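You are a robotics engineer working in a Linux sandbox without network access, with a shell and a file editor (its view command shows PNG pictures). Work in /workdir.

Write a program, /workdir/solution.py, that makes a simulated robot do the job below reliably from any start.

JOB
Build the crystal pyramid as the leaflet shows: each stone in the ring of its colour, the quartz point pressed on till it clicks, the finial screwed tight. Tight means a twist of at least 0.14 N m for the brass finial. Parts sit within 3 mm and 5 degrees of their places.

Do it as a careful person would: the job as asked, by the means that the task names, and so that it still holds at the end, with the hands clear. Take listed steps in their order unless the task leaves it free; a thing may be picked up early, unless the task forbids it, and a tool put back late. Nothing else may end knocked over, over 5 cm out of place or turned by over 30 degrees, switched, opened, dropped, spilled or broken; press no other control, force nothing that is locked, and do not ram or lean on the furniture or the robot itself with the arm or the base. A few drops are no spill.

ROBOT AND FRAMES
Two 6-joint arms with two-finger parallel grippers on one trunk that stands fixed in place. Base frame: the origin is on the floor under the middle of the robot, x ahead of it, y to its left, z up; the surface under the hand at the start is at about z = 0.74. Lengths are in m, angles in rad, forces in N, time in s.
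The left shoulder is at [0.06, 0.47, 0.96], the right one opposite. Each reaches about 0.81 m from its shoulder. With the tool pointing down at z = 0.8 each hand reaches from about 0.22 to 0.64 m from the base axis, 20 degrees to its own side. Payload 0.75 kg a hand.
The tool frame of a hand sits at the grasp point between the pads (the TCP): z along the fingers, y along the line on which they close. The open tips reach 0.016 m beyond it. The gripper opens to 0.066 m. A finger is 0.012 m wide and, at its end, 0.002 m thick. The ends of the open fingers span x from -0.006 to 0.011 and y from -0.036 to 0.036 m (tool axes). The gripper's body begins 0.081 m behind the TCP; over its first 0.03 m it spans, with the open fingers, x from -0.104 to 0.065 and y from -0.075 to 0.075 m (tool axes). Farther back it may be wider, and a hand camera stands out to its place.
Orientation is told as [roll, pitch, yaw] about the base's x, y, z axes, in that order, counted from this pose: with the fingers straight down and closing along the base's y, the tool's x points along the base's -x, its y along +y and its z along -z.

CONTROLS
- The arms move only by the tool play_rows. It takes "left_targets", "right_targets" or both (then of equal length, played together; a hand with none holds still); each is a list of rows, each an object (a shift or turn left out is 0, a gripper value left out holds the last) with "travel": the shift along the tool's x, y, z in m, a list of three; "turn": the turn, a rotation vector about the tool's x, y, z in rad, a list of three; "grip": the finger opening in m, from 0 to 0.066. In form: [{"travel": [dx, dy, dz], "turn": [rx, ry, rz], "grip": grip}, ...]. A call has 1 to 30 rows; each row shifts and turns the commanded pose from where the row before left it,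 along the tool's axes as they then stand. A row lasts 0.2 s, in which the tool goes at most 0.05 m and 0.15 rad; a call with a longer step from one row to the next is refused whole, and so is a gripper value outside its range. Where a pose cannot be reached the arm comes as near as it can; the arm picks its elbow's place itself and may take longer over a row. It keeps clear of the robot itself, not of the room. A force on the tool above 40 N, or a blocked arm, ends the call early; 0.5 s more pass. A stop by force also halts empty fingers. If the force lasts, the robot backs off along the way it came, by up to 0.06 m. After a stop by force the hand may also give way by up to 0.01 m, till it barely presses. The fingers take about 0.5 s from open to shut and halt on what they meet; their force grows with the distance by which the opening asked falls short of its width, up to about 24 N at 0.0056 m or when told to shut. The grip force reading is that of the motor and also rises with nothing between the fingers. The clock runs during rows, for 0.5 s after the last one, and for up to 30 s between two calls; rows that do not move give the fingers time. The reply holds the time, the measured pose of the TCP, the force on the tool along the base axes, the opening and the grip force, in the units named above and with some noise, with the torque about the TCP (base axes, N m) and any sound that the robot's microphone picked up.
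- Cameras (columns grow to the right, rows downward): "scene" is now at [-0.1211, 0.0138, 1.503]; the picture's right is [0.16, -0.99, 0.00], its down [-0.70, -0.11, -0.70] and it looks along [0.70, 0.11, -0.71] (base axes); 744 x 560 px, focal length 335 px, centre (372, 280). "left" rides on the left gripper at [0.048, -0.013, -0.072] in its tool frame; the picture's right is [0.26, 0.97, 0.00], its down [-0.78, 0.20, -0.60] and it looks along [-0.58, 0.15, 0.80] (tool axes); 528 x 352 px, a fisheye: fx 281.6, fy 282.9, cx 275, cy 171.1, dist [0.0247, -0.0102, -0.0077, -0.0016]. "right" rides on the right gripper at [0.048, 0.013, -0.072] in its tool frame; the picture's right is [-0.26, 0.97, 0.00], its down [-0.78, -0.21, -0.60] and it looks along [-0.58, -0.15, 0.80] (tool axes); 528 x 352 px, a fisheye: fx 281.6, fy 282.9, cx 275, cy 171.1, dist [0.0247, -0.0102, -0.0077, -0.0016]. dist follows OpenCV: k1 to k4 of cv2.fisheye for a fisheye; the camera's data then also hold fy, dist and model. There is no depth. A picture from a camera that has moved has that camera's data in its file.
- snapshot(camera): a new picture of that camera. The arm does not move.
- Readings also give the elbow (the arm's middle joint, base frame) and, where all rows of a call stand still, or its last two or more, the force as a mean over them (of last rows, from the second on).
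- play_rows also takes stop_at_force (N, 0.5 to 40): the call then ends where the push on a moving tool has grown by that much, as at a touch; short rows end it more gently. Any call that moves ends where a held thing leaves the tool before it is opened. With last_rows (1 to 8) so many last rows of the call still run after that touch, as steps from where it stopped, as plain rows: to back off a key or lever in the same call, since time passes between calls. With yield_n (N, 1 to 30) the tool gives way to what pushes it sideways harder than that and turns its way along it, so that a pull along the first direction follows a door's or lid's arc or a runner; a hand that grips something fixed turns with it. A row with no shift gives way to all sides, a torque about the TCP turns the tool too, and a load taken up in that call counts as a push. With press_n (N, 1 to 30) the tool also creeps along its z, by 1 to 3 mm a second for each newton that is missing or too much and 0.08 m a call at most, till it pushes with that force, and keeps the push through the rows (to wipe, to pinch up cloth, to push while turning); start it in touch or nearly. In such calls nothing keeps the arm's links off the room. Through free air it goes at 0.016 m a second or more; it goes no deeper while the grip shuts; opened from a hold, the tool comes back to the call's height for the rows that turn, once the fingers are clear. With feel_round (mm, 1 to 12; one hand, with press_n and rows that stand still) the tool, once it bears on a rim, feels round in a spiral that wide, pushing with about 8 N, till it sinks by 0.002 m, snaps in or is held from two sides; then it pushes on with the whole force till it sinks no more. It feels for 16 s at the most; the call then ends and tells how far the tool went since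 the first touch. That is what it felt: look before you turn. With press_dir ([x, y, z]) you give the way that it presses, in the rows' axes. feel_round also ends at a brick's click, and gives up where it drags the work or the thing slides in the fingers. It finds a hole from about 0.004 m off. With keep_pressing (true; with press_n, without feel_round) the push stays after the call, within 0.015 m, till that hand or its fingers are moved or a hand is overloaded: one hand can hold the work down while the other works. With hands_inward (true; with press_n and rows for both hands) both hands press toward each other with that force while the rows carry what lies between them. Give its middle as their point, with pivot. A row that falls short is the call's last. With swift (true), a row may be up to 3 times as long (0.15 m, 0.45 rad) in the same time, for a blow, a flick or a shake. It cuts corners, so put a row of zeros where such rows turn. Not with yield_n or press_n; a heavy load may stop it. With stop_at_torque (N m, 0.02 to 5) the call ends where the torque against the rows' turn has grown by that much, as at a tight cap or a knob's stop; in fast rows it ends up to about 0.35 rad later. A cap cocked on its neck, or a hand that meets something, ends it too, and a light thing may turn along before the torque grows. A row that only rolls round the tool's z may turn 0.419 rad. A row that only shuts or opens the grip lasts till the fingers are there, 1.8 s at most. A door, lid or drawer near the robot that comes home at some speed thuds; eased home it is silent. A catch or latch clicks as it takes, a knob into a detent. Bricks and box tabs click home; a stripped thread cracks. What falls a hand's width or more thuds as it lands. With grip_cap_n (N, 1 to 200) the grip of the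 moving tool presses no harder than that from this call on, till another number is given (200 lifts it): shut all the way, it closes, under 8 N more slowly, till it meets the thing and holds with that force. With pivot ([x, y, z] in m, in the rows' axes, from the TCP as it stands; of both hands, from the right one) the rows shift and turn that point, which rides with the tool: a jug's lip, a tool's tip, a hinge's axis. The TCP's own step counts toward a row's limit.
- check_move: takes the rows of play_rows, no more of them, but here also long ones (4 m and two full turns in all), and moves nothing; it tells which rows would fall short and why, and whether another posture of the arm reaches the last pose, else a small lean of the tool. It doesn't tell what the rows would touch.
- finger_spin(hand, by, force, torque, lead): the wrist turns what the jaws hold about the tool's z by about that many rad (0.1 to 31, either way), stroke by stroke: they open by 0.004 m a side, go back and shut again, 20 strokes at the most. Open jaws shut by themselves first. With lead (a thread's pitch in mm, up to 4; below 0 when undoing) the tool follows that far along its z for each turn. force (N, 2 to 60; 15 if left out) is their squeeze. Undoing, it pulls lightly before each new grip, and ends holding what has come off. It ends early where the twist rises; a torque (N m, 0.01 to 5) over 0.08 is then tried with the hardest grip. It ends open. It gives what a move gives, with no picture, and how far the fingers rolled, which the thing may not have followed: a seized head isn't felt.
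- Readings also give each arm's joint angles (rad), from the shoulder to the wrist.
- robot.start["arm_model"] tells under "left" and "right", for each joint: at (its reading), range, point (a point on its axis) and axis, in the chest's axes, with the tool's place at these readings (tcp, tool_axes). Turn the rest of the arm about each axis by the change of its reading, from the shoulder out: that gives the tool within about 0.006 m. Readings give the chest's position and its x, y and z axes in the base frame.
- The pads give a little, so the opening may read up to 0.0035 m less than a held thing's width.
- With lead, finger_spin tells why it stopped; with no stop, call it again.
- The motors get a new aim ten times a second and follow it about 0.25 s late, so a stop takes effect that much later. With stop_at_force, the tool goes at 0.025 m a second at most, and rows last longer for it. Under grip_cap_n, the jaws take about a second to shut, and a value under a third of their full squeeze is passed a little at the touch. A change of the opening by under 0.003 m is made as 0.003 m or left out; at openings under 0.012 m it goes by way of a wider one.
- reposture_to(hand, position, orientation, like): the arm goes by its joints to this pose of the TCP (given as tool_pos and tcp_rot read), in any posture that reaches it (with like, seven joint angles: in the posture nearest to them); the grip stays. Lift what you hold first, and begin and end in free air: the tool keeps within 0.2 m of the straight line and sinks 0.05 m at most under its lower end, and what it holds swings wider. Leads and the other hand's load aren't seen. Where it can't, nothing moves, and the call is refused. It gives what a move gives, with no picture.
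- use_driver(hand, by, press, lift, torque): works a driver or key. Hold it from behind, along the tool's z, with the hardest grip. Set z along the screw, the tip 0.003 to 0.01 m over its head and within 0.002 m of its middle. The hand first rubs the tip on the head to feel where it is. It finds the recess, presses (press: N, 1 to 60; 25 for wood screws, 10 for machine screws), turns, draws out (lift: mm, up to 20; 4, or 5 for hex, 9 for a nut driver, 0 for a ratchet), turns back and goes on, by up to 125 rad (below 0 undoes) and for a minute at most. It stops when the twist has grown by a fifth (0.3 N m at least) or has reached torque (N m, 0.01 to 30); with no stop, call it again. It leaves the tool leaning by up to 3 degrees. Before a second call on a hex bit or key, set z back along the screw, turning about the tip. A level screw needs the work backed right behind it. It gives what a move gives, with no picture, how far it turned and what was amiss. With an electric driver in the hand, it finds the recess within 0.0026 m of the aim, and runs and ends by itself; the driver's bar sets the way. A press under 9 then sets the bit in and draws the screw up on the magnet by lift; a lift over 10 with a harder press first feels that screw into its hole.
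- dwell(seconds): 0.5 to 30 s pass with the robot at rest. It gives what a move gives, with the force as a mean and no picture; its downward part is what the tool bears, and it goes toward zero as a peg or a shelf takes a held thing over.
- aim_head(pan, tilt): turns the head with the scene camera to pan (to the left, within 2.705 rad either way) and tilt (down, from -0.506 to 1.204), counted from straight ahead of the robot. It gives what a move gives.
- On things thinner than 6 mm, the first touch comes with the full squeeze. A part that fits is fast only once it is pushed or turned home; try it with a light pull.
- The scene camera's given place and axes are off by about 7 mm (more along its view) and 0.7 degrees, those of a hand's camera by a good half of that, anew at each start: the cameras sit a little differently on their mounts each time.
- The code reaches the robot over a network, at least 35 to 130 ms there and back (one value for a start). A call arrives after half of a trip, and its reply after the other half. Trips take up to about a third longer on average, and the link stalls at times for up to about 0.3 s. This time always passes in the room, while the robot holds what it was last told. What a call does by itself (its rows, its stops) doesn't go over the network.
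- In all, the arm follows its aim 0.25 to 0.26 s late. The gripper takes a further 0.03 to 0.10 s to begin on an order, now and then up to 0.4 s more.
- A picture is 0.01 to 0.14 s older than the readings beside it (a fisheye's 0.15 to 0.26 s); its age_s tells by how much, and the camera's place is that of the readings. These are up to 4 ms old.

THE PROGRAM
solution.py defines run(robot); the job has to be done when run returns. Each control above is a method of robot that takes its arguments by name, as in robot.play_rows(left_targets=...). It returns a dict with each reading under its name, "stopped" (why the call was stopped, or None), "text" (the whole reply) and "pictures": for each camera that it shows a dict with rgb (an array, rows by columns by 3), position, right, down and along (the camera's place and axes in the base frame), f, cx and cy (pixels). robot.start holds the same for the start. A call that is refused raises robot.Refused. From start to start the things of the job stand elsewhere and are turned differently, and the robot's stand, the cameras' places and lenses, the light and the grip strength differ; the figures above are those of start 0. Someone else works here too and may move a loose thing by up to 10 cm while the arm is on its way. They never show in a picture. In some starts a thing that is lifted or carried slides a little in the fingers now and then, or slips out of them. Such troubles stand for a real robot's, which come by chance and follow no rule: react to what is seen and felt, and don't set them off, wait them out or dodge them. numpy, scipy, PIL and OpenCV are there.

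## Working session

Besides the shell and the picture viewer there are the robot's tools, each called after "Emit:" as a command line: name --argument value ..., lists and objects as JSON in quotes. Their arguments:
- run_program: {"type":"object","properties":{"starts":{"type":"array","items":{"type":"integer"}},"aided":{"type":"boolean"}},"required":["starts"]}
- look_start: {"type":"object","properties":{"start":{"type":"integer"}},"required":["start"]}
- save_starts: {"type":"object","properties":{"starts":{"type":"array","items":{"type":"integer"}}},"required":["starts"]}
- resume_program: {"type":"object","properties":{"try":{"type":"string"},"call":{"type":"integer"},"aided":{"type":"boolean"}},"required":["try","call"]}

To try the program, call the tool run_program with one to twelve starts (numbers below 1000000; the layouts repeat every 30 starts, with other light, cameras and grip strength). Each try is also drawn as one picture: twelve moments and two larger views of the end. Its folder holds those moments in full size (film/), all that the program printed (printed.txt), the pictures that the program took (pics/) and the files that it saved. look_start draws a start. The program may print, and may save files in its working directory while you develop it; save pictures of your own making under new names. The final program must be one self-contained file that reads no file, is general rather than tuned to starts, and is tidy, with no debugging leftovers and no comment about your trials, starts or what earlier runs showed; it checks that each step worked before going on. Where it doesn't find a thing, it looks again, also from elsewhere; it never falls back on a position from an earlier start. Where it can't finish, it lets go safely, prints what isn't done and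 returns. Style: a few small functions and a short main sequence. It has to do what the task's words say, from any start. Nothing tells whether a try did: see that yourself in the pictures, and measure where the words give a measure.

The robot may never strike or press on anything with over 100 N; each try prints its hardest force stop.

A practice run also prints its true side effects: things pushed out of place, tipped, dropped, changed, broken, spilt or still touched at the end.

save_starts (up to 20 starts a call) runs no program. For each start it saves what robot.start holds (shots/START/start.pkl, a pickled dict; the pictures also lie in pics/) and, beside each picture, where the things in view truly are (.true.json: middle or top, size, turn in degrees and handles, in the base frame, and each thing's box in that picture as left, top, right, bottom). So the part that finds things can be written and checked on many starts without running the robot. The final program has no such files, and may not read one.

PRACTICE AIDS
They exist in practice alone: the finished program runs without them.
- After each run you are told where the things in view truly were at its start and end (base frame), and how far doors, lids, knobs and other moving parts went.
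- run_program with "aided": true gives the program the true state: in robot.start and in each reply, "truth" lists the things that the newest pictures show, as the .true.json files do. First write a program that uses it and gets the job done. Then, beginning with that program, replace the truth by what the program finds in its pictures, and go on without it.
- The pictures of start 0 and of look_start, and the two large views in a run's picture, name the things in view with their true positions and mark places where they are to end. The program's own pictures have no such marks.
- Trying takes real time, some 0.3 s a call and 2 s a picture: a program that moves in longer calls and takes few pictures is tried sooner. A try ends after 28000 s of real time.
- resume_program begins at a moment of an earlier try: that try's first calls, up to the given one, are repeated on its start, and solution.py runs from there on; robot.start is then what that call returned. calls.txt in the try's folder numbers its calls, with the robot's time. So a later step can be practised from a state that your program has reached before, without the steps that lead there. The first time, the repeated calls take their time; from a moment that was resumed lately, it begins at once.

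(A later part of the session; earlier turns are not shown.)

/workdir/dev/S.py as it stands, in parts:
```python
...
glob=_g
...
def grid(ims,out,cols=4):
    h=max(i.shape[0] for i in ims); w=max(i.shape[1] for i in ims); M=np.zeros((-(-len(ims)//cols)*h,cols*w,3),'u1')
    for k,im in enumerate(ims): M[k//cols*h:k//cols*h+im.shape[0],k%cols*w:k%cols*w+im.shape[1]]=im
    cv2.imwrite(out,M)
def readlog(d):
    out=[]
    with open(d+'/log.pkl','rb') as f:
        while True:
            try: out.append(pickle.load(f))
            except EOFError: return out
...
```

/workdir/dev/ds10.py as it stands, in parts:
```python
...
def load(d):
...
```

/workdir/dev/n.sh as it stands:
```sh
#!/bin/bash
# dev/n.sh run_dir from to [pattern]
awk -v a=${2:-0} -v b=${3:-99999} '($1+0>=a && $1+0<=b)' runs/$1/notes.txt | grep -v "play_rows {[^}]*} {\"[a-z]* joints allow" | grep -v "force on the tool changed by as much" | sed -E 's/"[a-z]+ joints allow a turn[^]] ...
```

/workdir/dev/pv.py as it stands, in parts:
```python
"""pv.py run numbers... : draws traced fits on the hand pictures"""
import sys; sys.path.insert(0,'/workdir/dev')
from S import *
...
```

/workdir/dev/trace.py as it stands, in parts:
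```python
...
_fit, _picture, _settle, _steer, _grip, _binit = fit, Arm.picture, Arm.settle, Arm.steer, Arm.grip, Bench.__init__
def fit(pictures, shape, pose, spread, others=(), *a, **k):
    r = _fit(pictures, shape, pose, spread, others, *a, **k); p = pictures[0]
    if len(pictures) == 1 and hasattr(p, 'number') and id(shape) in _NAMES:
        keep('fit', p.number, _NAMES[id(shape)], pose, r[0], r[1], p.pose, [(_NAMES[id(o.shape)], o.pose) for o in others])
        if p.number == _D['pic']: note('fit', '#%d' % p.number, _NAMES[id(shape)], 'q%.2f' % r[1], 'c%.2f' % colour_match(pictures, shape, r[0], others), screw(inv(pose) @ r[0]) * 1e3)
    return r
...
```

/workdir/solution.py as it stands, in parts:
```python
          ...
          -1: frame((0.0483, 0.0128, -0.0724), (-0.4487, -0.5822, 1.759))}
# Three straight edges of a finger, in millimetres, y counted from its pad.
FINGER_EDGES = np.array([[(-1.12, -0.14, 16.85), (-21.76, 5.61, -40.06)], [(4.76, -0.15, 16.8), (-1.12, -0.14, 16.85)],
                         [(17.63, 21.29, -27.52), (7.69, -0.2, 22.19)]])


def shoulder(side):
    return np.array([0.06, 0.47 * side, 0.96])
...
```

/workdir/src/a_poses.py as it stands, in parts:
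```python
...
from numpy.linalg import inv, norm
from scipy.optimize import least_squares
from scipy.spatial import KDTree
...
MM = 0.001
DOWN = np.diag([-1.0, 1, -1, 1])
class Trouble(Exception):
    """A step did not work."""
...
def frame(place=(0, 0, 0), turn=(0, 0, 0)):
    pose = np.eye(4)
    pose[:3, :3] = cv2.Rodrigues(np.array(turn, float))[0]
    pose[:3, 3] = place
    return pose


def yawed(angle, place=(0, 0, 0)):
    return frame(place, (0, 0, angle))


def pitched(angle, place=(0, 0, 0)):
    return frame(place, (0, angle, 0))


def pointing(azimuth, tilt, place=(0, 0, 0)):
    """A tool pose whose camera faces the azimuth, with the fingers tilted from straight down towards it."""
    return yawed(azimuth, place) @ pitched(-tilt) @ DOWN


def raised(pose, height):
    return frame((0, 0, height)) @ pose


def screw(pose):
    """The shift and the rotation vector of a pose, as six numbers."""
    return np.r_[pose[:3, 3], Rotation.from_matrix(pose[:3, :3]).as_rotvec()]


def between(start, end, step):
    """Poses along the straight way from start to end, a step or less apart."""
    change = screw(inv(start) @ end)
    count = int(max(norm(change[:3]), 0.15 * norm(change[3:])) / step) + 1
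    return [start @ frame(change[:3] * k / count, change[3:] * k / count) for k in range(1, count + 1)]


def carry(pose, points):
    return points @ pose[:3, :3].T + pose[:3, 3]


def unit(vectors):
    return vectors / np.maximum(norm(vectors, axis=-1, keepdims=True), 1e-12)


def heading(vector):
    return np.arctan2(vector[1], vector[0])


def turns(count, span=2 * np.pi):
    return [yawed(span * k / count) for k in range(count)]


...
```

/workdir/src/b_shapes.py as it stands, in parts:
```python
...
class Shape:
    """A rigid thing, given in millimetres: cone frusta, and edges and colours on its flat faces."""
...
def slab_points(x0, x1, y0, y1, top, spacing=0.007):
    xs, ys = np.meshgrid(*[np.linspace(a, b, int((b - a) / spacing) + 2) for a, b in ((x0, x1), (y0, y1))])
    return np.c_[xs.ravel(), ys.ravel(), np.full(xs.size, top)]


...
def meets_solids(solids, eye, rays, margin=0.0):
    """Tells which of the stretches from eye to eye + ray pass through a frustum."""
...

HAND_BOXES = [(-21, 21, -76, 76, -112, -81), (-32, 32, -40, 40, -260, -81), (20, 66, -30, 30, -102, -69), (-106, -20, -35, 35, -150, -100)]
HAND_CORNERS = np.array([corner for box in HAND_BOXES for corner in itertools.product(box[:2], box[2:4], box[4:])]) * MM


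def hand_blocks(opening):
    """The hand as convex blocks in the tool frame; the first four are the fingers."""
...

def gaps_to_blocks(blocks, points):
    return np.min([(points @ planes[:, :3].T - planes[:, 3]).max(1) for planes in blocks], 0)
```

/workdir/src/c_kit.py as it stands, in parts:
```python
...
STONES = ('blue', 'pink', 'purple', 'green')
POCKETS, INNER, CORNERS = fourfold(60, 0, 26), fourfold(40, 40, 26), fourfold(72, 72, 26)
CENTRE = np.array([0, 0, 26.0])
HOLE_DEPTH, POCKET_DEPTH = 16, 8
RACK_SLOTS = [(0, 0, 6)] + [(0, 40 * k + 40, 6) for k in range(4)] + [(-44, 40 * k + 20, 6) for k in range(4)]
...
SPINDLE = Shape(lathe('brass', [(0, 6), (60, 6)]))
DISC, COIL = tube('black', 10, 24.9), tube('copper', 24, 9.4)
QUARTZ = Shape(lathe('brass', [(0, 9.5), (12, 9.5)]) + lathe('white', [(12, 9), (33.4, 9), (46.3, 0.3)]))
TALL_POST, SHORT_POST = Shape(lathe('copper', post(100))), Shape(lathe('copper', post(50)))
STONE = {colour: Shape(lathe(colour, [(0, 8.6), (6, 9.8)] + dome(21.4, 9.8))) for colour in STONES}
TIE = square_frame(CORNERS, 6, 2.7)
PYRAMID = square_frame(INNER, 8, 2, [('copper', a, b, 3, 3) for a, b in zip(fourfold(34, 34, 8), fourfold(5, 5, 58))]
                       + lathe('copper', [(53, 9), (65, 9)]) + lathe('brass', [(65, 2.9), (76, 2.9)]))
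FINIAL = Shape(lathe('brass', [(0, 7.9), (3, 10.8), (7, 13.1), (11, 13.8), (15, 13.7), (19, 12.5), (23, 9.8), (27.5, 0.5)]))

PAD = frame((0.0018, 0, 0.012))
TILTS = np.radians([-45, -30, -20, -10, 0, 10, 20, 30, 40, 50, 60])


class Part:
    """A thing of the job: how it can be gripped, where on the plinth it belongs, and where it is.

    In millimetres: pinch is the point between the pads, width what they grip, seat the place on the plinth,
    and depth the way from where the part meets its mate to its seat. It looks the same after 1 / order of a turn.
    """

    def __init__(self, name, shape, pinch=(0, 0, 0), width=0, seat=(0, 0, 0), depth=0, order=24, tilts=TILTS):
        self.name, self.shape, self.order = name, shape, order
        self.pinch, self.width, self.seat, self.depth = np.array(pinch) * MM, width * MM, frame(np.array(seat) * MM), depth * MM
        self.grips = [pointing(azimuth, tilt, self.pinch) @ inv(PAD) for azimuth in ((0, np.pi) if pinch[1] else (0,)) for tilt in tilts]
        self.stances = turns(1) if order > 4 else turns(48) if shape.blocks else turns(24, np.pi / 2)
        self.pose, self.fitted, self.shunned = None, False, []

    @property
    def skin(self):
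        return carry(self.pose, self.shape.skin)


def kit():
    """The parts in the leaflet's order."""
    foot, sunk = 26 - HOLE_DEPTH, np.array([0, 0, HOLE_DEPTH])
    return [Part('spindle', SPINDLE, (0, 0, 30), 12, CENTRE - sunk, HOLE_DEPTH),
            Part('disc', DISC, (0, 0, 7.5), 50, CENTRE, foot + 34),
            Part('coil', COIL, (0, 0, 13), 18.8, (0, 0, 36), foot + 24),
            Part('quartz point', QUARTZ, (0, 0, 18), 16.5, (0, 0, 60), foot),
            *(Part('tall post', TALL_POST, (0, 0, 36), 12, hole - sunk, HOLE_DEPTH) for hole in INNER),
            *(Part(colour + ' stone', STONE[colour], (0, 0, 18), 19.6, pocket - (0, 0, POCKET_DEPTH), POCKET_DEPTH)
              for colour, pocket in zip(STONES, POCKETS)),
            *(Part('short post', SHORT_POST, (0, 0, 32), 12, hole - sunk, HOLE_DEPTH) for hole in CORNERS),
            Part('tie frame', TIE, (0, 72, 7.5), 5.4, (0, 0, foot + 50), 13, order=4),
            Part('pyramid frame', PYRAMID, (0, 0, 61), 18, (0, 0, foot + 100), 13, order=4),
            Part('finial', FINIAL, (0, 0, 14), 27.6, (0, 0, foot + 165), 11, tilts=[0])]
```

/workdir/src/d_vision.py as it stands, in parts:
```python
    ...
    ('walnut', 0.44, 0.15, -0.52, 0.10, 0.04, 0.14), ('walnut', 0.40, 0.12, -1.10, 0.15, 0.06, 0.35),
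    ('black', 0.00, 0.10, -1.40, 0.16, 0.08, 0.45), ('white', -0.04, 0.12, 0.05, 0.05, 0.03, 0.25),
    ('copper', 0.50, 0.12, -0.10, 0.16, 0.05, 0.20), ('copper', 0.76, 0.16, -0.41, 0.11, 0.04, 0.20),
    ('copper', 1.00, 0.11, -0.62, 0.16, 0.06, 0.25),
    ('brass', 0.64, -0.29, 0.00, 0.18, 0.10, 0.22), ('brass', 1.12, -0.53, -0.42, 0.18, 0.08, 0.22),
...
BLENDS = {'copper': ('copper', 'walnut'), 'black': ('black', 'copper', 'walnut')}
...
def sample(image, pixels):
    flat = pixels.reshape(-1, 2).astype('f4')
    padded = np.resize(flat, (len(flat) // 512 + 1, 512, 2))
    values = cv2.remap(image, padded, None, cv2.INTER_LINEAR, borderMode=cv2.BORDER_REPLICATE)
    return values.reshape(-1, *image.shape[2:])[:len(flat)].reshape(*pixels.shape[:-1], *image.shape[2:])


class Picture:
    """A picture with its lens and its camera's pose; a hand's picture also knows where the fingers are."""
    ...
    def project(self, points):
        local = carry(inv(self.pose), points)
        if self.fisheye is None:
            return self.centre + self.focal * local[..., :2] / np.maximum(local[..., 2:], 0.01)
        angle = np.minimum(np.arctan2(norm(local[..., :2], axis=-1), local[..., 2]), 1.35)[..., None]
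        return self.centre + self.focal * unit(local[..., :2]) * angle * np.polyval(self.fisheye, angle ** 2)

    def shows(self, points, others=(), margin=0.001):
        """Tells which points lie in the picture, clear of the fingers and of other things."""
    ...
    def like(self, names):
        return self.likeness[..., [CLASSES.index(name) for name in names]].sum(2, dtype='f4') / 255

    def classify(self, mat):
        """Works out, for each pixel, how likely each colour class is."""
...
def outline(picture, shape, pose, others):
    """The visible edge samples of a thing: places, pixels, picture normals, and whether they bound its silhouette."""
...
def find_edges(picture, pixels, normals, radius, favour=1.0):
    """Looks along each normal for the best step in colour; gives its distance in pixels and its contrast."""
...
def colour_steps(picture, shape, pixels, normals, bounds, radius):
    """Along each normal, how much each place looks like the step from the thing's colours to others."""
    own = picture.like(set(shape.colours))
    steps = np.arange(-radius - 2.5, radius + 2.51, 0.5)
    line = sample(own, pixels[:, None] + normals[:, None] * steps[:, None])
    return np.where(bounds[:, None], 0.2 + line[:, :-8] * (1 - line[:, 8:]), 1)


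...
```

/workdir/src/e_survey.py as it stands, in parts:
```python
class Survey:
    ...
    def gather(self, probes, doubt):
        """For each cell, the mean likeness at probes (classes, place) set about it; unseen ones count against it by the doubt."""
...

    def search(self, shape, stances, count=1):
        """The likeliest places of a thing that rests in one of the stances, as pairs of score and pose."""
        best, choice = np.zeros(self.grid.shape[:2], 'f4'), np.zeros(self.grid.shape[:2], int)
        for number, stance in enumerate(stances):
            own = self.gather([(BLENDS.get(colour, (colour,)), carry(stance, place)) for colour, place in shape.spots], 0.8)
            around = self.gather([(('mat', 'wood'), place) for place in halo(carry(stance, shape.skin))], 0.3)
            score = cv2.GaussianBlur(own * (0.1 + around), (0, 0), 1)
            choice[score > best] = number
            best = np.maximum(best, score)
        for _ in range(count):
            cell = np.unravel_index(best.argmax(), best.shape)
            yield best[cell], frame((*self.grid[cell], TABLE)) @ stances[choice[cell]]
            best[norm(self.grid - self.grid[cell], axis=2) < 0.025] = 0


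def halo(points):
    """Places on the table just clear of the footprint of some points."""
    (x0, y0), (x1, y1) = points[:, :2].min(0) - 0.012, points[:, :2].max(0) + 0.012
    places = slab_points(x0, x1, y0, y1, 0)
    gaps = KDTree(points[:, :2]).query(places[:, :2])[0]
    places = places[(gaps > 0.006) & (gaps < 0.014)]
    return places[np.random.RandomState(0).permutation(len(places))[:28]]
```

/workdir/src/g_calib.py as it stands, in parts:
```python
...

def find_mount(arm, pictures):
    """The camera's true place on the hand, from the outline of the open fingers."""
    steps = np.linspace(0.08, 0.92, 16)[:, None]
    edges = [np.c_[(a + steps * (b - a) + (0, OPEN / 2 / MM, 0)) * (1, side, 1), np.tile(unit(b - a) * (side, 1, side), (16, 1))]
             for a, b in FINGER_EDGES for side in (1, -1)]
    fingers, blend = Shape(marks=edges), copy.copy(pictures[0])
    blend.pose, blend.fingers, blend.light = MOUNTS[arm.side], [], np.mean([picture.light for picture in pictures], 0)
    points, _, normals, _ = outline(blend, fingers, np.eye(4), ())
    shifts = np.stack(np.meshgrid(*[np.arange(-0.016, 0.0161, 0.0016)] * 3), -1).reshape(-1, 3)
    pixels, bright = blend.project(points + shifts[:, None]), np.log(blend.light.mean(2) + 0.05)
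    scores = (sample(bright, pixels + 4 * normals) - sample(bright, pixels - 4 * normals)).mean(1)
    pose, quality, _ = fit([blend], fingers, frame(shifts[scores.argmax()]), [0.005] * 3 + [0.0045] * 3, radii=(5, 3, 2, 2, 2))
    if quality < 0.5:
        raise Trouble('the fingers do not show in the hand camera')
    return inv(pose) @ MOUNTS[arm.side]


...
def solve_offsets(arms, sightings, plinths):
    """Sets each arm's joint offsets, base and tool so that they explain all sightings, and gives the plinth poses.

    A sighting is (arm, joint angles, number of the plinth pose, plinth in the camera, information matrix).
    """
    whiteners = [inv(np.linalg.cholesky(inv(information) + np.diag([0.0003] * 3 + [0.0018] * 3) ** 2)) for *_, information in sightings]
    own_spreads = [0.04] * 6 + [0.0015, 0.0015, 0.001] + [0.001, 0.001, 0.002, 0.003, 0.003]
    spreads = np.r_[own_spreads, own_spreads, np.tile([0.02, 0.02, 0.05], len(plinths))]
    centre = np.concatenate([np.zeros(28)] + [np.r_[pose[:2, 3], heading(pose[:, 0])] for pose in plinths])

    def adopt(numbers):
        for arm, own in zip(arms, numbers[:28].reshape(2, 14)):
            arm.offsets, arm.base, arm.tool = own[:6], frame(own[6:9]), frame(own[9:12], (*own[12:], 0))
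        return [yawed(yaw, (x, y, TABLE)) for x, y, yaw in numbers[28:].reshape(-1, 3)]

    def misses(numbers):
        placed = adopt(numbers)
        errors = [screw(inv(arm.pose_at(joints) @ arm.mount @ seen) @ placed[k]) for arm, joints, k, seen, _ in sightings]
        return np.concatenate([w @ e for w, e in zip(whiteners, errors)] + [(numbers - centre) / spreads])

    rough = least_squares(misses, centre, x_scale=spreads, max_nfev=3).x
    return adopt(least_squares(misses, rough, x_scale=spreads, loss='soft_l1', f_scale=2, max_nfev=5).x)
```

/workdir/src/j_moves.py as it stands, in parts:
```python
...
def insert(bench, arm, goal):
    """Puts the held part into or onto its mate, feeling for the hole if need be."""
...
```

View /workdir/runs/011_start35/film.png

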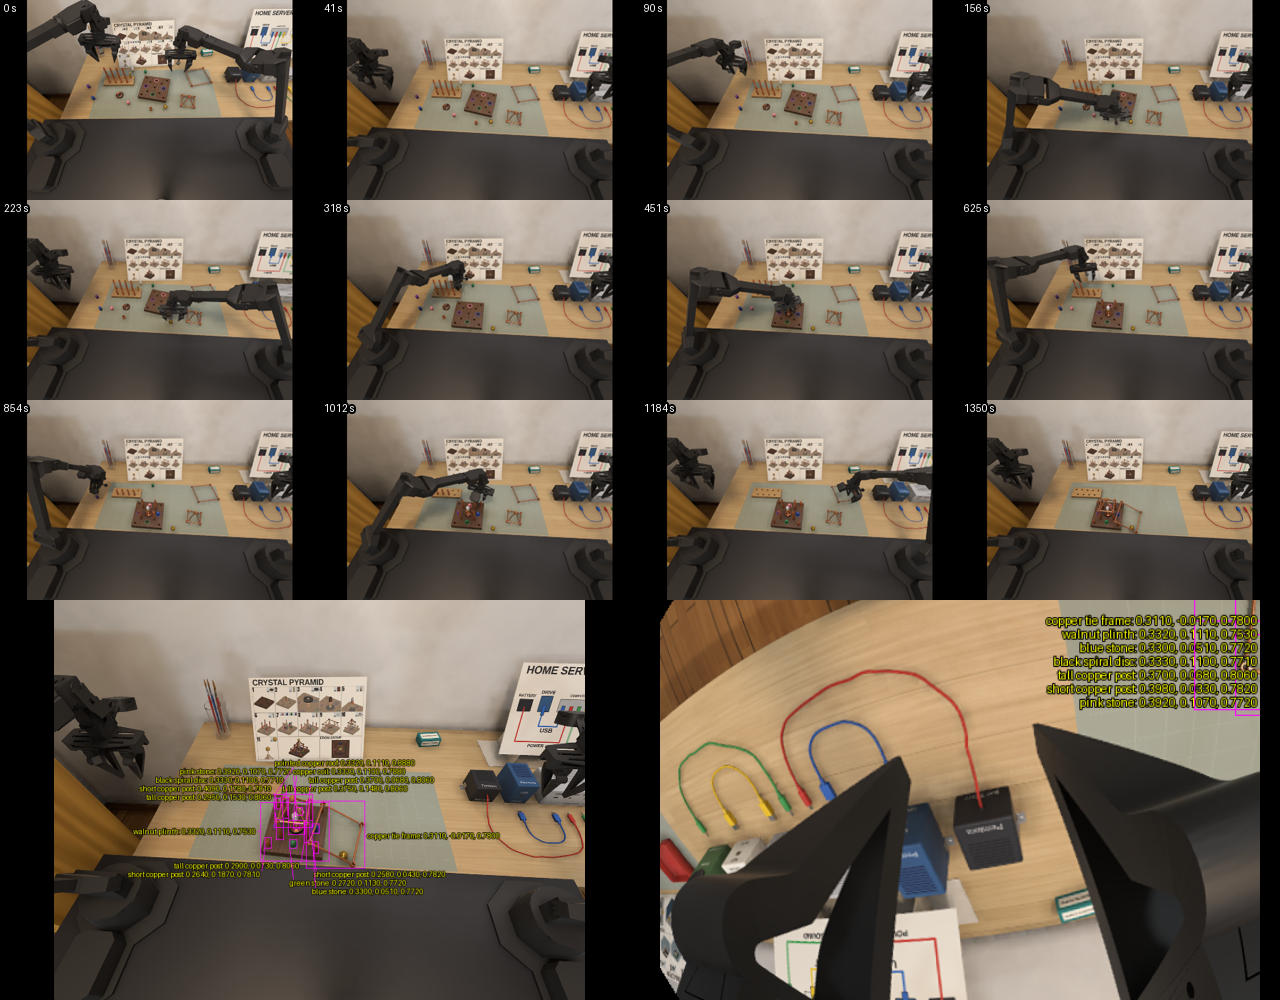

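```bash
cd /workdir && N=110 dev/n.sh 011_start35 330 900 'fit_part|TROUBLE|plan|steered|pressed|ferry|press_n|by|END|Error|left the' | cut -c1-170
```

```text
 339 610 steered F8 left [-0.2 0.2 5.9] z 10.09 [0.7 0.5 2.6]
 343 615 fit_part tall post
 343 615 seating_plan plan(2.7 left 0)
 370 662 steered F8 left [0.8 -0.5 18.4] z 22.33 [1.2 -2.3 -1.4]
 371 680 pressed [-0.6 -0.9 -13.9] z 8.47 [-1.3 4.7 12.1]
 375 685 fit_part tall post
 375 685 seating_plan plan(1.9 left 0)
 400 724 steered F8 left [0.9 -0. 6.1] z 10.75 [0.4 -1. 4.4]
 404 729 fit_part blue stone
 404 729 seating_plan plan(5.6 left 20)
 431 766 steered F8 left [1.1 -1. 7.3] z 18.98 [1.7 -3.1 2.9]
 435 770 fit_part pink stone
 435 770 seating_plan plan(5.3 left 20)
 462 815 steered F8 left [2.1 -2.1 15.7] z 27.42 [1.4 -1.4 2.5]
 463 827 > play_rows {'press_n': 8, 'feel_round': 4} {'stopped': 'stopped in row 1 (left hand): it sank and bears again, or is held from two sides; the commanded pose is 
 463 827 pressed [-1.3 4.5 -9.4] z 18.02 [0.7 -0.5 4.3]
 467 831 fit_part purple stone
 467 831 seating_plan plan(4.9 left 30)
 497 884 steered F8 left [1.3 -2. 15.2] z 26.88 [1.2 -1.5 3.3]
 498 894 > play_rows {'press_n': 8, 'feel_round': 4} {'stopped': 'stopped in row 1 (left hand): it sank and bears again, or is held from two sides; the commanded pose is 
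 498 894 pressed [-2.4 5.4 -9.2] z 17.77 [0.2 -1.6 1.9]
 502 898 fit_part green stone
 502 898 seating_plan plan(6.6 left 20)
 533 943 steered F8 left [-0.3 0.2 12.6] z 25.18 [-1. 1.3 -0.6]
 534 961 > play_rows {'press_n': 8, 'feel_round': 4} {'left hand out of reach, approached as far as the arm can': "row 1 (row 1: the arm would meet the robot's body; shor
 534 961 pressed [-1.2 -0.8 -8.3] z 16.95 [10.1 -6.7 4.2]
 538 965 fit_part short post
 538 965 seating_plan plan(3.0 left 0)
 565 1009 steered F8 left [0.4 0.3 7.3] z 10.72 [-0.2 0. 1.8]
 569 1013 fit_part short post
 569 1013 seating_plan plan(2.0 left 0)
 593 1049 steered F8 left [0.8 -1.7 21.3] z 25.75 [0.1 1.2 -0.2]
 594 1053 > play_rows {'press_n': 8, 'feel_round': 4} {'stopped': 'stopped in row 1 (left hand): it sank and bears again, or is held from two sides; the commanded pose is
 594 1053 pressed [-1.5 1.2 -16.3] z 9.5 [0.1 -0.7 5.1]
 598 1057 fit_part short post
 598 1057 seating_plan plan(2.1 left 0)
 623 1091 steered F8 left [-0.2 1.4 22.6] z 25.97 [-0.6 -1.5 2.2]
 624 1104 > play_rows {'press_n': 8, 'feel_round': 4} {'stopped': 'stopped in row 1 (left hand): it sank and bears again, or is held from two sides; the commanded pose is
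 624 1104 pressed [1.7 -3.6 -18.5] z 7.52 [0. 1.3 0.9]
 628 1108 fit_part short post
 628 1108 seating_plan plan(1.8 left 0)
 655 1149 steered F8 left [0.5 -0.3 23.8] z 27.39 [-0.2 -1. -0.4]
 656 1167 pressed [-0.1 3.4 -15.6] z 11.85 [-5.1 2.1 11. ]
 660 1172 fit_part tie frame
 660 1172 seating_plan plan(3.4 right 0)
 691 1217 steered F8 left [2.7 -4.1 14.3] z 67.77 [2. 4.6 1.2]
 695 1221 fit_part pyramid frame
 695 1221 seating_plan plan(3.0 right 30)
 724 1265 steered F8 left [-1.2 0.5 6.7] z 110.03 [1.8 3.4 -1.1]
 728 1269 fit_part finial
 728 1269 seating_plan plan(2.2 left 0)
 735 1286 TROUBLE the finial has moved
 737 1290 fit_part finial
 737 1290 seating_plan plan(inf left None)
 737 1290 ferry finial
 737 1290 ferry_plan plan(3.8 right 0)
 756 1324 > play_rows F6 {'right hand out of reach, approached as far as the arm can': "row 4 (row 4: the arm would meet the robot's body; short by 0.003 m and 0.0 rad)",
 756 1324 steered F6 left [7.2 -1.6 7.5] z 5.48 [4.2 -4.4 18.2]
 758 1326 seating_plan plan(2.2 left 0)
 765 1342 TROUBLE the finial has moved
 768 1350 END cpu 97.99
```

```bash
cd /workdir && cat > /tmp/q.py <<'E'
import sys; sys.path.insert(0,'/workdir/dev')
from S import *
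for d in sorted(glob.glob('runs/01[12]_*')):
    L=readlog(d)
    for k,(n,name,kw,o) in enumerate(L):
        if o.get('heard') or 'left the tool' in str(o.get('stopped')):
            print(d[5:],n,name,{a:b for a,b in kw.items() if 'targets' not in a},repr(o.get('heard')),str(o.get('stopped'))[:110],o.get('left_width'),o.get('right_width'),[ (x[3].get('left_width'),x[3].get('right_width')) for x in L[k+1:k+2]])
E
python3 /tmp/q.py; for s in 30 44; do dev/n.sh 011_start$s 0 900 'pick|TROUBLE|ferry ' | head -12; done
```

```text
011_start35 272 play_rows {'press_n': 26, 'press_dir': [0.3191350560620806, 0.00950781457314459, 0.9476615521663286]} 'snap' None 0.0179 0.0419 [(0.0301, 0.0419)]
011_start36 251 play_rows {'press_n': 26, 'press_dir': [-0.16465469496715057, 0.03383407150300531, 0.9857708085710409]} 'snap' None 0.0181 0.0659 [(0.0311, 0.0659)]
011_start36 391 play_rows {} None stopped in row 7 (left hand): the held thing left the tool; the commanded pose is now the measured one 0.0 0.0659 []
012_start30 116 play_rows {} None stopped in row 6 (right hand): the held thing left the tool; the commanded pose is now the measured one 0.0661 0.0 [(0.0661, 0.04)]
 54 118 ferry disc
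 54 118 pick left disc [4 0 19]
 58 155 TROUBLE the disc has moved
 pick(bench, plan.arm, part, plan.grasp)
 File "solution.py", line 1098, in pick
 53 121 ferry disc
 53 121 pick left disc [-3 -2 19]
 57 160 TROUBLE the disc is not where it was
 pick(bench, plan.arm, part, plan.grasp)
 File "solution.py", line 1095, in pick
```

```bash
cd /workdir && mkdir -p old && cp -r src old/src1 && cp dev/trace.py old/trace1.py && python3 - <<'E'
import re
def sub(f,a,b,n=1):
    s=open(f).read(); assert s.count(a)>=1,(f,a); open(f,'w').write(s.replace(a,b) if n==0 else s.replace(a,b,n))
# ---- poses
sub('src/a_poses.py','''def unit(vectors):''','''def unit(vectors):''')
# ---- shapes
sub('src/b_shapes.py','''HAND_BOXES = [(-21, 21, -76, 76, -112, -81), (-32, 32, -40, 40, -260, -81), (20, 66, -30, 30, -102, -69), (-106, -20, -35, 35, -150, -100)]
HAND_CORNERS = np.array([corner for box in HAND_BOXES for corner in itertools.product(box[:2], box[2:4], box[4:])]) * MM
''','''def box_edges(box):
    """Points along the edges of a box that is given in millimetres."""
    points = np.array(list(itertools.product(*(np.linspace(*box[k:k + 2], 7) for k in (0, 2, 4)))))
    return points[((points == box[::2]) | (points == box[1::2])).sum(1) >= 2] * MM


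HAND_BOXES = [(-21, 21, -76, 76, -112, -81), (-32, 32, -40, 40, -260, -81), (20, 66, -30, 30, -102, -69), (-106, -20, -35, 35, -150, -100)]
FINGER_BOXES = [(-8, 12, -22, 22, -5, 17), (-20, 28, -40, 40, -81, -25)]
HAND_EDGES = np.concatenate([box_edges(box) for box in HAND_BOXES])
''')
sub('src/b_shapes.py','''def gaps_to_blocks(blocks, points):
    return np.min([(points @ planes[:, :3].T - planes[:, 3]).max(1) for planes in blocks], 0)
''','''def gaps_to_blocks(blocks, points):
    return np.min([(points @ planes[:, :3].T - planes[:, 3]).max(1) for planes in blocks], 0)


HAND = Shape()
HAND.blocks, HAND.skin = hand_blocks(0.02), np.concatenate([HAND_EDGES, *map(box_edges, FINGER_BOXES)])
''')
# ---- kit
s=open('src/c_kit.py').read()
s=s.replace('HOLE_DEPTH, POCKET_DEPTH = 16, 8','HOLE_DEPTH, POCKET_DEPTH = 16, 9.5')
s=s[:s.index('PAD = frame')]+'''PAD = frame((0.0018, 0, 0.012))
TILTS = np.radians([-90, -45, -30, -20, -10, 0, 10, 20, 30, 45, 90])
PLAIN_AIMS = [pointing(0, tilt) for tilt in TILTS]
RIM_AIMS = [pointing(azimuth, tilt) for azimuth in (0, np.pi) for tilt in TILTS[1:-1]]
# The tie frame only stays level when it is gripped across a corner, with one finger wedged between two bars.
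CORNER_AIMS = [frame(turn=(-lean, lean, 0)) @ pointing(azimuth, 0) for azimuth in (-np.pi / 4, 3 * np.pi / 4) for lean in (0.07, 0.11)]


class Part:
    """A thing of the job: how it can be gripped, where on the plinth it belongs, and where it is.

    In millimetres: pinch is the point between the pads, width what they grip, seat the place on the plinth,
    and depth the way from where the part meets its mate to its seat. It looks the same after 1 / order of a turn.
    """

    def __init__(self, name, shape, pinch=(0, 0, 0), width=0, seat=(0, 0, 0), depth=0, order=24, aims=PLAIN_AIMS):
        self.name, self.shape, self.order = name, shape, order
        self.pinch, self.width, self.seat, self.depth = np.array(pinch) * MM, width * MM, frame(np.array(seat) * MM), depth * MM
        self.grips = [frame(self.pinch) @ aim @ inv(PAD) for aim in aims]
        self.stances = turns(1) if order > 4 else turns(48) if shape.blocks else turns(24, np.pi / 2)
        self.height = shape.skin[:, 2].max()
        self.pose, self.last_rest, self.shunned = None, None, []
        self.fitted, self.fast = False, shape not in (QUARTZ, FINIAL)

    @property
    def skin(self):
        return carry(self.pose, self.shape.skin)

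    def lying(self, azimuths):
        """The stances of a round part on its side, with its foot towards each azimuth."""
        on_side = pitched(-np.pi / 2, (self.height / 2, 0, self.shape.solids[:, 6:].max()))
        return [yawed(azimuth) @ on_side for azimuth in azimuths if self.order > 4 and self.shape is not DISC]


def kit():
    """The parts in the leaflet's order."""
    foot, sunk = 26 - HOLE_DEPTH, np.array([0, 0, HOLE_DEPTH])
    return [Part('spindle', SPINDLE, (0, 0, 30), 12, CENTRE - sunk, HOLE_DEPTH),
            Part('disc', DISC, (0, 0, 7), 50, CENTRE, foot + 34),
            Part('coil', COIL, (0, 0, 13), 18.8, (0, 0, 36), foot + 24),
            Part('quartz point', QUARTZ, (0, 0, 18), 19, (0, 0, 60), foot),
            *(Part('tall post', TALL_POST, (0, 0, 36), 12, hole - sunk, HOLE_DEPTH) for hole in INNER),
            *(Part(colour + ' stone', STONE[colour], (0, 0, 18), 19.6, pocket - (0, 0, POCKET_DEPTH), POCKET_DEPTH)
              for colour, pocket in zip(STONES, POCKETS)),
            *(Part('short post', SHORT_POST, (0, 0, 32), 12, hole - sunk, HOLE_DEPTH) for hole in CORNERS),
            Part('tie frame', TIE, (71, 71, 5.5), 18.8, (0, 0, foot + 50), 13, order=4, aims=CORNER_AIMS),
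            Part('pyramid frame', PYRAMID, (0, 0, 61), 18, (0, 0, foot + 100), 13, order=4),
            Part('finial', FINIAL, (0, 0, 14), 27.4, (0, 0, foot + 165), 11)]


'''
open('src/c_kit.py','w').write(s)
# ---- vision
sub('src/d_vision.py','''    ('black', 0.00, 0.10, -1.40, 0.16, 0.08, 0.45), ('white', -0.04, 0.12, 0.05, 0.05, 0.03, 0.25),
''','''    ('black', 0.00, 0.10, -1.40, 0.16, 0.08, 0.45),
    ('white', -0.02, 0.12, 0.05, 0.06, 0.03, 0.25), ('white', -0.12, 0.15, -0.60, 0.07, 0.035, 0.22),
''')
s=open('src/d_vision.py').read()
a=s.index('def fit(pictures'); 
s=s[:a]+'''def edge_equations(picture, shape, pose, others, radius):
    """For each edge sample: how it moves with the pose and with a blur of the outline, its miss, and its contrast."""
    points, pixels, normals, bounds = outline(picture, shape, pose, others)
    favour = colour_steps(picture, shape, pixels, normals, bounds, radius) if shape.colours else 1.0
    shift = np.stack([((picture.project(points + 1e-6 * axis) - pixels) * normals).sum(1) / 1e-6 for axis in pose[:3, :3].T], 1)
    return np.column_stack([shift, np.cross(carry(inv(pose), points), shift), bounds, *find_edges(picture, pixels, normals, radius, favour)])


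def fit(pictures, shape, prior, spread, others=(), radii=(6, 4, 3, 2, 2), about=np.eye(4)):
    """Lays a thing's edges on those in the pictures, letting it shift and turn by some spread about a frame of its own.

    Gives the pose, the share of its edges that were found, and the information matrix of the pictures.
    """
    back = about[:3, :3].T
    scaled = np.block([[back, back @ np.cross(about[:3, 3], np.eye(3))], [0 * back, back]]) / np.array(spread)[:, None]
    pose, stiffness = prior, block_diag(scaled.T @ scaled, 4)
    for radius in radii:
        rows = np.concatenate([edge_equations(picture, shape, pose, others, radius) for picture in pictures])
        slopes, misses, clear = rows[:, :7], rows[:, 7], rows[:, 8] > 0.06
        change, rough, strayed = np.zeros(7), 0.00015 * norm(slopes[:, :3], axis=1), np.r_[screw(inv(prior) @ pose), 0]
        noise = np.hypot(0.25 * radius, rough)
        for scale in (4, 2, 1, 1, 1):
            weights = clear / (1 + ((misses - slopes @ change) / (scale * noise)) ** 2) ** 2 / (2 * noise) ** 2
            information = slopes.T @ (slopes * weights[:, None])
            change = np.linalg.solve(information + stiffness, slopes.T @ (weights * misses) - stiffness @ strayed)
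        pose = pose @ frame(change[:3], change[3:6])
    found = clear & (np.abs(misses - slopes @ change) < np.hypot(0.9, 3 * rough))
    return pose, found.sum() / (len(found) + 8), information[:6, :6]


def colour_match(pictures, shape, pose, others=()):
    """How much the pictures show a thing's own colours where it should be."""
    total, count = 0.0, 0.5
    for picture, colour in itertools.product(pictures, sorted({colour for colour, _ in shape.spots})):
        spots, eye = np.array([place for own, place in shape.spots if own == colour]), carry(inv(pose), picture.pose[:3, 3])
        points = carry(pose, spots[~meets_solids(shape.solids[np.array(shape.colours, str) != colour], eye, spots - eye)])
        likeness = sample(picture.like(BLENDS.get(colour, (colour,))), picture.project(points[picture.shows(points, others)]))
        total, count = total + likeness.sum(), count + len(likeness)
    return total / count


'''
open('src/d_vision.py','w').write(s)
sub('src/a_poses.py','from scipy.optimize','from scipy.linalg import block_diag\nfrom scipy.optimize')
# ---- survey
sub('src/e_survey.py','''    def search(self, shape, stances, count=1):
        """The likeliest places of a thing that rests in one of the stances, as pairs of score and pose."""
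        best, choice = np.zeros(self.grid.shape[:2], 'f4'), np.zeros(self.grid.shape[:2], int)
        for number, stance in enumerate(stances):
            own = self.gather([(BLENDS.get(colour, (colour,)), carry(stance, place)) for colour, place in shape.spots], 0.8)
            around = self.gather([(('mat', 'wood'), place) for place in halo(carry(stance, shape.skin))], 0.3)
''','''    def search(self, shape, stances, count=1, level=0.0):
        """The likeliest places of a thing in one of the stances, on the table or on a level above it, as pairs of score and pose."""
        best, choice = np.zeros(self.grid.shape[:2], 'f4'), np.zeros(self.grid.shape[:2], int)
        blends, ground = ({}, ('mat', 'wood', 'walnut')) if level else (BLENDS, ('mat', 'wood'))
        stances = [raised(stance, level) for stance in stances]
        for number, stance in enumerate(stances):
            own = self.gather([(blends.get(colour, (colour,)), carry(stance, place)) for colour, place in shape.spots], 0.8)
            around = self.gather([(ground, place) for place in halo(carry(stance, shape.skin), level)], 0.3)
''')
sub('src/e_survey.py','''def halo(points):
    """Places on the table just clear of the footprint of some points."""''','''def halo(points, level):
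    """Places on a level just clear of the footprint of some points."""''')
sub('src/e_survey.py','slab_points(x0, x1, y0, y1, 0)','slab_points(x0, x1, y0, y1, level)')
E
cat > src/f_arm.py <<'E'
# ---------------------------------------------------------------------------------------------- the arms

ELBOW_OFFSET, UPPER_ARM, FOREARM, WRIST, REACH = 0.0595, 0.3001, 0.3001, 0.1998, 0.6025
JOINT_LOW, JOINT_HIGH = np.array([-2.5, -1.7, 0.3, -2.9, 0.2, -3.0]), np.array([2.5, 1.2, 3.0, 2.9, 2.15, 3.0])
JOINT_PLAY = np.array([0.002, 0.0115, 0.005, 0.0014, 0.0025, 0.0014])
DECK_FRONT, DECK_TOP = 0.18, 0.845
OPEN = 0.066
MOUNTS = {1: frame((0.0483, -0.0128, -0.0724), (-0.544, -0.4186, 1.2642)),
          -1: frame((0.0483, 0.0128, -0.0724), (-0.4487, -0.5822, 1.759))}


def shoulder(side):
    return np.array([0.06, 0.47 * side, 0.96])


def forward(joints, side):
    return (yawed(-side * joints[0], shoulder(side)) @ pitched(joints[1]) @ pitched(joints[2], (ELBOW_OFFSET, 0, UPPER_ARM))
            @ yawed(-side * joints[3], (0, 0, FOREARM)) @ pitched(joints[4]) @ yawed(-side * joints[5]) @ frame((0, 0, WRIST)))


def inverse(pose, side):
    """The elbow-up joint angles for a tool pose; out of reach, the elbow comes out straight."""
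    wrist = pose[:3, 3] - WRIST * pose[:3, 2] - shoulder(side)
    upper, crook = np.hypot(ELBOW_OFFSET, UPPER_ARM), np.arctan2(ELBOW_OFFSET, UPPER_ARM)
    bend = np.arccos(np.clip((wrist @ wrist - upper ** 2 - FOREARM ** 2) / (2 * upper * FOREARM), -1, 1))
    lift = np.arctan2(norm(wrist[:2]), wrist[2]) - np.arctan2(FOREARM * np.sin(bend), upper + FOREARM * np.cos(bend))
    hand = (yawed(heading(wrist)) @ pitched(lift + bend))[:3, :3].T @ pose[:3, :3]
    return np.array([-side * heading(wrist), lift - crook, bend + crook, -side * heading(hand[:, 2]),
                     np.arccos(np.clip(hand[2, 2], -1, 1)), -side * np.arctan2(hand[2, 1], -hand[2, 0])])


class Arm:
    """One arm: its readings, its calibration, what it holds and its basic moves."""
    shape = HAND

    def __init__(self, robot, name):
        self.robot, self.name, self.side = robot, name, 1 if name == 'left' else -1
        self.offsets, self.base, self.tool = np.zeros(6), np.eye(4), np.eye(4)
        self.mount, self.lens, self.mat, self.left_bound = MOUNTS[self.side], MOUNTS[self.side], None, 0.62
        self.load, self.hold, self.first_hold, self.heard = None, None, None, ''
        self.note(robot.start)
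        self.sent, self.taut, self.adrift = self.joints, np.zeros(6), True

    def note(self, reply):
        read = frame(reply[self.name + '_tool_pos'], Rotation.from_euler('xyz', reply[self.name + '_tcp_rot']).as_rotvec())
        self.joints, self.opening, self.reply = inverse(read @ DOWN, self.side), reply[self.name + '_width'], reply
        self.heard += str(reply.get('heard') or '')
        if self.load:
            self.load.pose = self.pose @ self.hold

    @property
    def pose(self):
        return self.pose_at(self.joints)

    def pose_at(self, joints):
        return self.base @ forward(joints + self.offsets, self.side) @ self.tool

    def joints_for(self, pose):
        return inverse(inv(self.base) @ pose @ inv(self.tool), self.side) - self.offsets

    def room(self, joints):
        """The hand's gap to the robot's deck, as the controller reckons it, and to the furniture at the table's left end."""
        read = carry(forward(joints, self.side), HAND.skin)
        deck = np.maximum(read[:, 0] - DECK_FRONT, read[:, 2] - DECK_TOP).min()
        return min(deck, self.left_bound - carry(self.pose_at(joints), HAND.skin)[:, 1].max())

    def slack(self, pose):
        """How far the arm would be from its limits at a pose, in radians; below zero it is out of reach."""
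        joints = self.joints_for(pose)
        slack = min((joints - JOINT_LOW).min(), (JOINT_HIGH - joints).min(), joints[2] + self.offsets[2] - JOINT_LOW[2])
        return slack if slack < 0 else min(slack, 18 * self.room(joints))

    def within_reach(self, pose):
        """The pose, drawn in towards the shoulder as far as need be."""
        wrist = carry(inv(self.base) @ pose, np.array([0, 0, -WRIST])) - shoulder(self.side)
        excess = norm(wrist[:2]) - max(REACH ** 2 - wrist[2] ** 2, 0) ** 0.5
        return frame(-max(excess, 0) * unit(wrist * (1, 1, 0))) @ pose

    def bearing(self, place):
        return heading(place[:2] - shoulder(self.side)[:2])

    def rest_pose(self):
        place = np.array([0.28, 0.47 * self.side, 1.05])
        return pointing(self.bearing(place), 0, place)

    def rows(self, path):
        poses = [forward(joints, self.side) for joints in [self.sent, *path]]
        for before, after in zip(poses, poses[1:]):
            step = screw(inv(before) @ after)
            count = int(max(norm(step[:3]) / 0.048, norm(step[3:]) / 0.145)) + 1
            for k in range(count):
                travel = frame(turn=-step[3:] * k / count)[:3, :3] @ step[:3] / count
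                yield {'travel': travel.tolist(), 'turn': (step[3:] / count).tolist()}

    def play(self, path, grip=None, **options):
        """Sends the arm through a list of joint angles, a row each. Gives the reason if it was stopped."""
        rows, stopped = list(self.rows(path)), None
        if grip is not None:
            rows[0]['grip'] = float(np.clip(grip, 0, OPEN))
        while rows and not stopped:
            self.note(self.robot.play_rows(**{self.name + '_targets': rows[:30]}, **options))
            rows, stopped = rows[30:], self.reply['stopped'] or next((key for key in self.reply if 'out of reach' in key), None)
        self.sent, self.adrift = self.joints if stopped else path[-1], self.adrift or bool(stopped) or 'press_n' in options
        if self.load and self.opening < 0.4 * self.load.width:
            lost, self.load = self.load, None
            lost.pose = None
            raise Trouble(f'the {lost.name} has slipped out of the fingers')
        return stopped

    def steer(self, path, grip=None, **options):
        """Follows a list of tool poses from where the arm is, taking up each joint's play where it turns back.

        Tells whether it met something; that is a trouble unless the options ask to stop at a force.
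        """
        commands, last, command = [], self.joints, self.sent
        for goal in (self.joints_for(self.within_reach(pose)) for pose in path):
            taut = np.clip(self.taut + (goal - last) / 0.002, -1, 1)
            command = command + goal - last + (taut - self.taut) * JOINT_PLAY
            commands.append(command)
            self.taut, last = taut, goal
        stopped = self.play(commands, grip, **options)
        if stopped and not options:
            raise Trouble(stopped)
        return bool(stopped)

    def glide(self, goal, grip=None):
        self.steer(between(self.pose, goal, 0.012), grip)

    def plumb(self, goal, step=0.02, **options):
        """Goes straight down or up to a pose, slowing towards the end; what is amiss sideways is put right at once."""
        height = self.pose[2, 3] - goal[2, 3]
        count = int(1.5 * abs(height) / step) + 1
        return self.steer([raised(goal, height * (1 - np.sin(np.pi / 2 * (k + 1) / count))) for k in range(count)], **options)

    def touch(self, goal, force=8):
        """Goes gently down towards a pose, and tells whether it met something on the way."""
        return self.plumb(goal, 0.004, stop_at_force=force)

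    def press(self, force, rows=1, **options):
        self.play([self.sent] * rows, press_n=force, press_dir=(-self.pose[2, :3]).tolist(), **options)

    def grip(self, opening):
        self.play([self.sent], opening)

    def arc(self, start, end):
        """Joint angles on the way between two sets of them, with no sag under the straight line."""
        first, last = forward(start, self.side), forward(end, self.side)
        count = int(max(norm(last[:3, 3] - first[:3, 3]) / 0.028, np.abs(end - start).max() / 0.09)) + 2
        for share in (1 - np.cos(np.pi * np.arange(1, count + 1) / count)) / 2:
            pose = forward(start + share * (end - start), self.side)
            lifted = inverse(raised(pose, max(first[2, 3] + share * (last[2, 3] - first[2, 3]) - pose[2, 3], 0)), self.side)
            yield lifted if lifted[2] > JOINT_LOW[2] else start + share * (end - start)

    def sweep(self, goal, grip=None):
        """Moves by the joints to a pose in free air."""
        if self.slack(goal) < -0.03:
            raise Trouble('a pose is out of reach')
        end = self.joints_for(goal)
        if self.adrift:
            self.reposture(self.joints)
        self.taut = np.clip(self.taut + (end - self.sent) / 0.01, -1, 1)
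        stopped = self.play(list(self.arc(self.sent, end)), grip)
        if stopped:
            raise Trouble(stopped)

    def reposture(self, joints):
        """Goes to some joint angles as an absolute aim, after which the commanded pose is known again."""
        pose = forward(joints, self.side)
        self.note(self.robot.reposture_to(hand=self.name, position=pose[:3, 3].tolist(), like=np.insert(joints, 2, 0).tolist(),
                                          orientation=Rotation.from_matrix((pose @ DOWN)[:3, :3]).as_euler('xyz').tolist()))
        self.sent, self.adrift = joints, False

    def picture(self):
        picture = Picture(self.robot.snapshot(camera=self.name)['pictures'][self.name], self.pose @ self.lens, self.mount, self.opening)
        picture.joints = self.joints
        if self.mat is not None:
            picture.classify(self.mat)
        return picture


E
python3 - <<'E'
def sub(f,a,b):
    s=open(f).read(); assert s.count(a)==1,(f,a); open(f,'w').write(s.replace(a,b))
f='/workdir/src/g_calib.py'
sub(f,'''def find_mount(''','''# Three straight edges of a finger, in millimetres, y counted from its pad.
FINGER_EDGES = np.array([[(-1.12, -0.14, 16.85), (-21.76, 5.61, -40.06)], [(4.76, -0.15, 16.8), (-1.12, -0.14, 16.85)],
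                         [(17.63, 21.29, -27.52), (7.69, -0.2, 22.19)]])


def find_mount(''')
sub(f,'''frame(own[9:12], (*own[12:], 0))
''','''frame((*own[9:11], 0), (*own[12:], 0))
            arm.lens = frame(own[11] * unit(PAD[:3, 3] - arm.mount[:3, 3])) @ arm.mount
''')
sub(f,'arm.pose_at(joints) @ arm.mount @ seen','arm.pose_at(joints) @ arm.lens @ seen')
sub(f,"Sets each arm's joint offsets, base and tool so","Sets each arm's joint offsets, base, tool and lens so")
E
```

```text
(no output)
```

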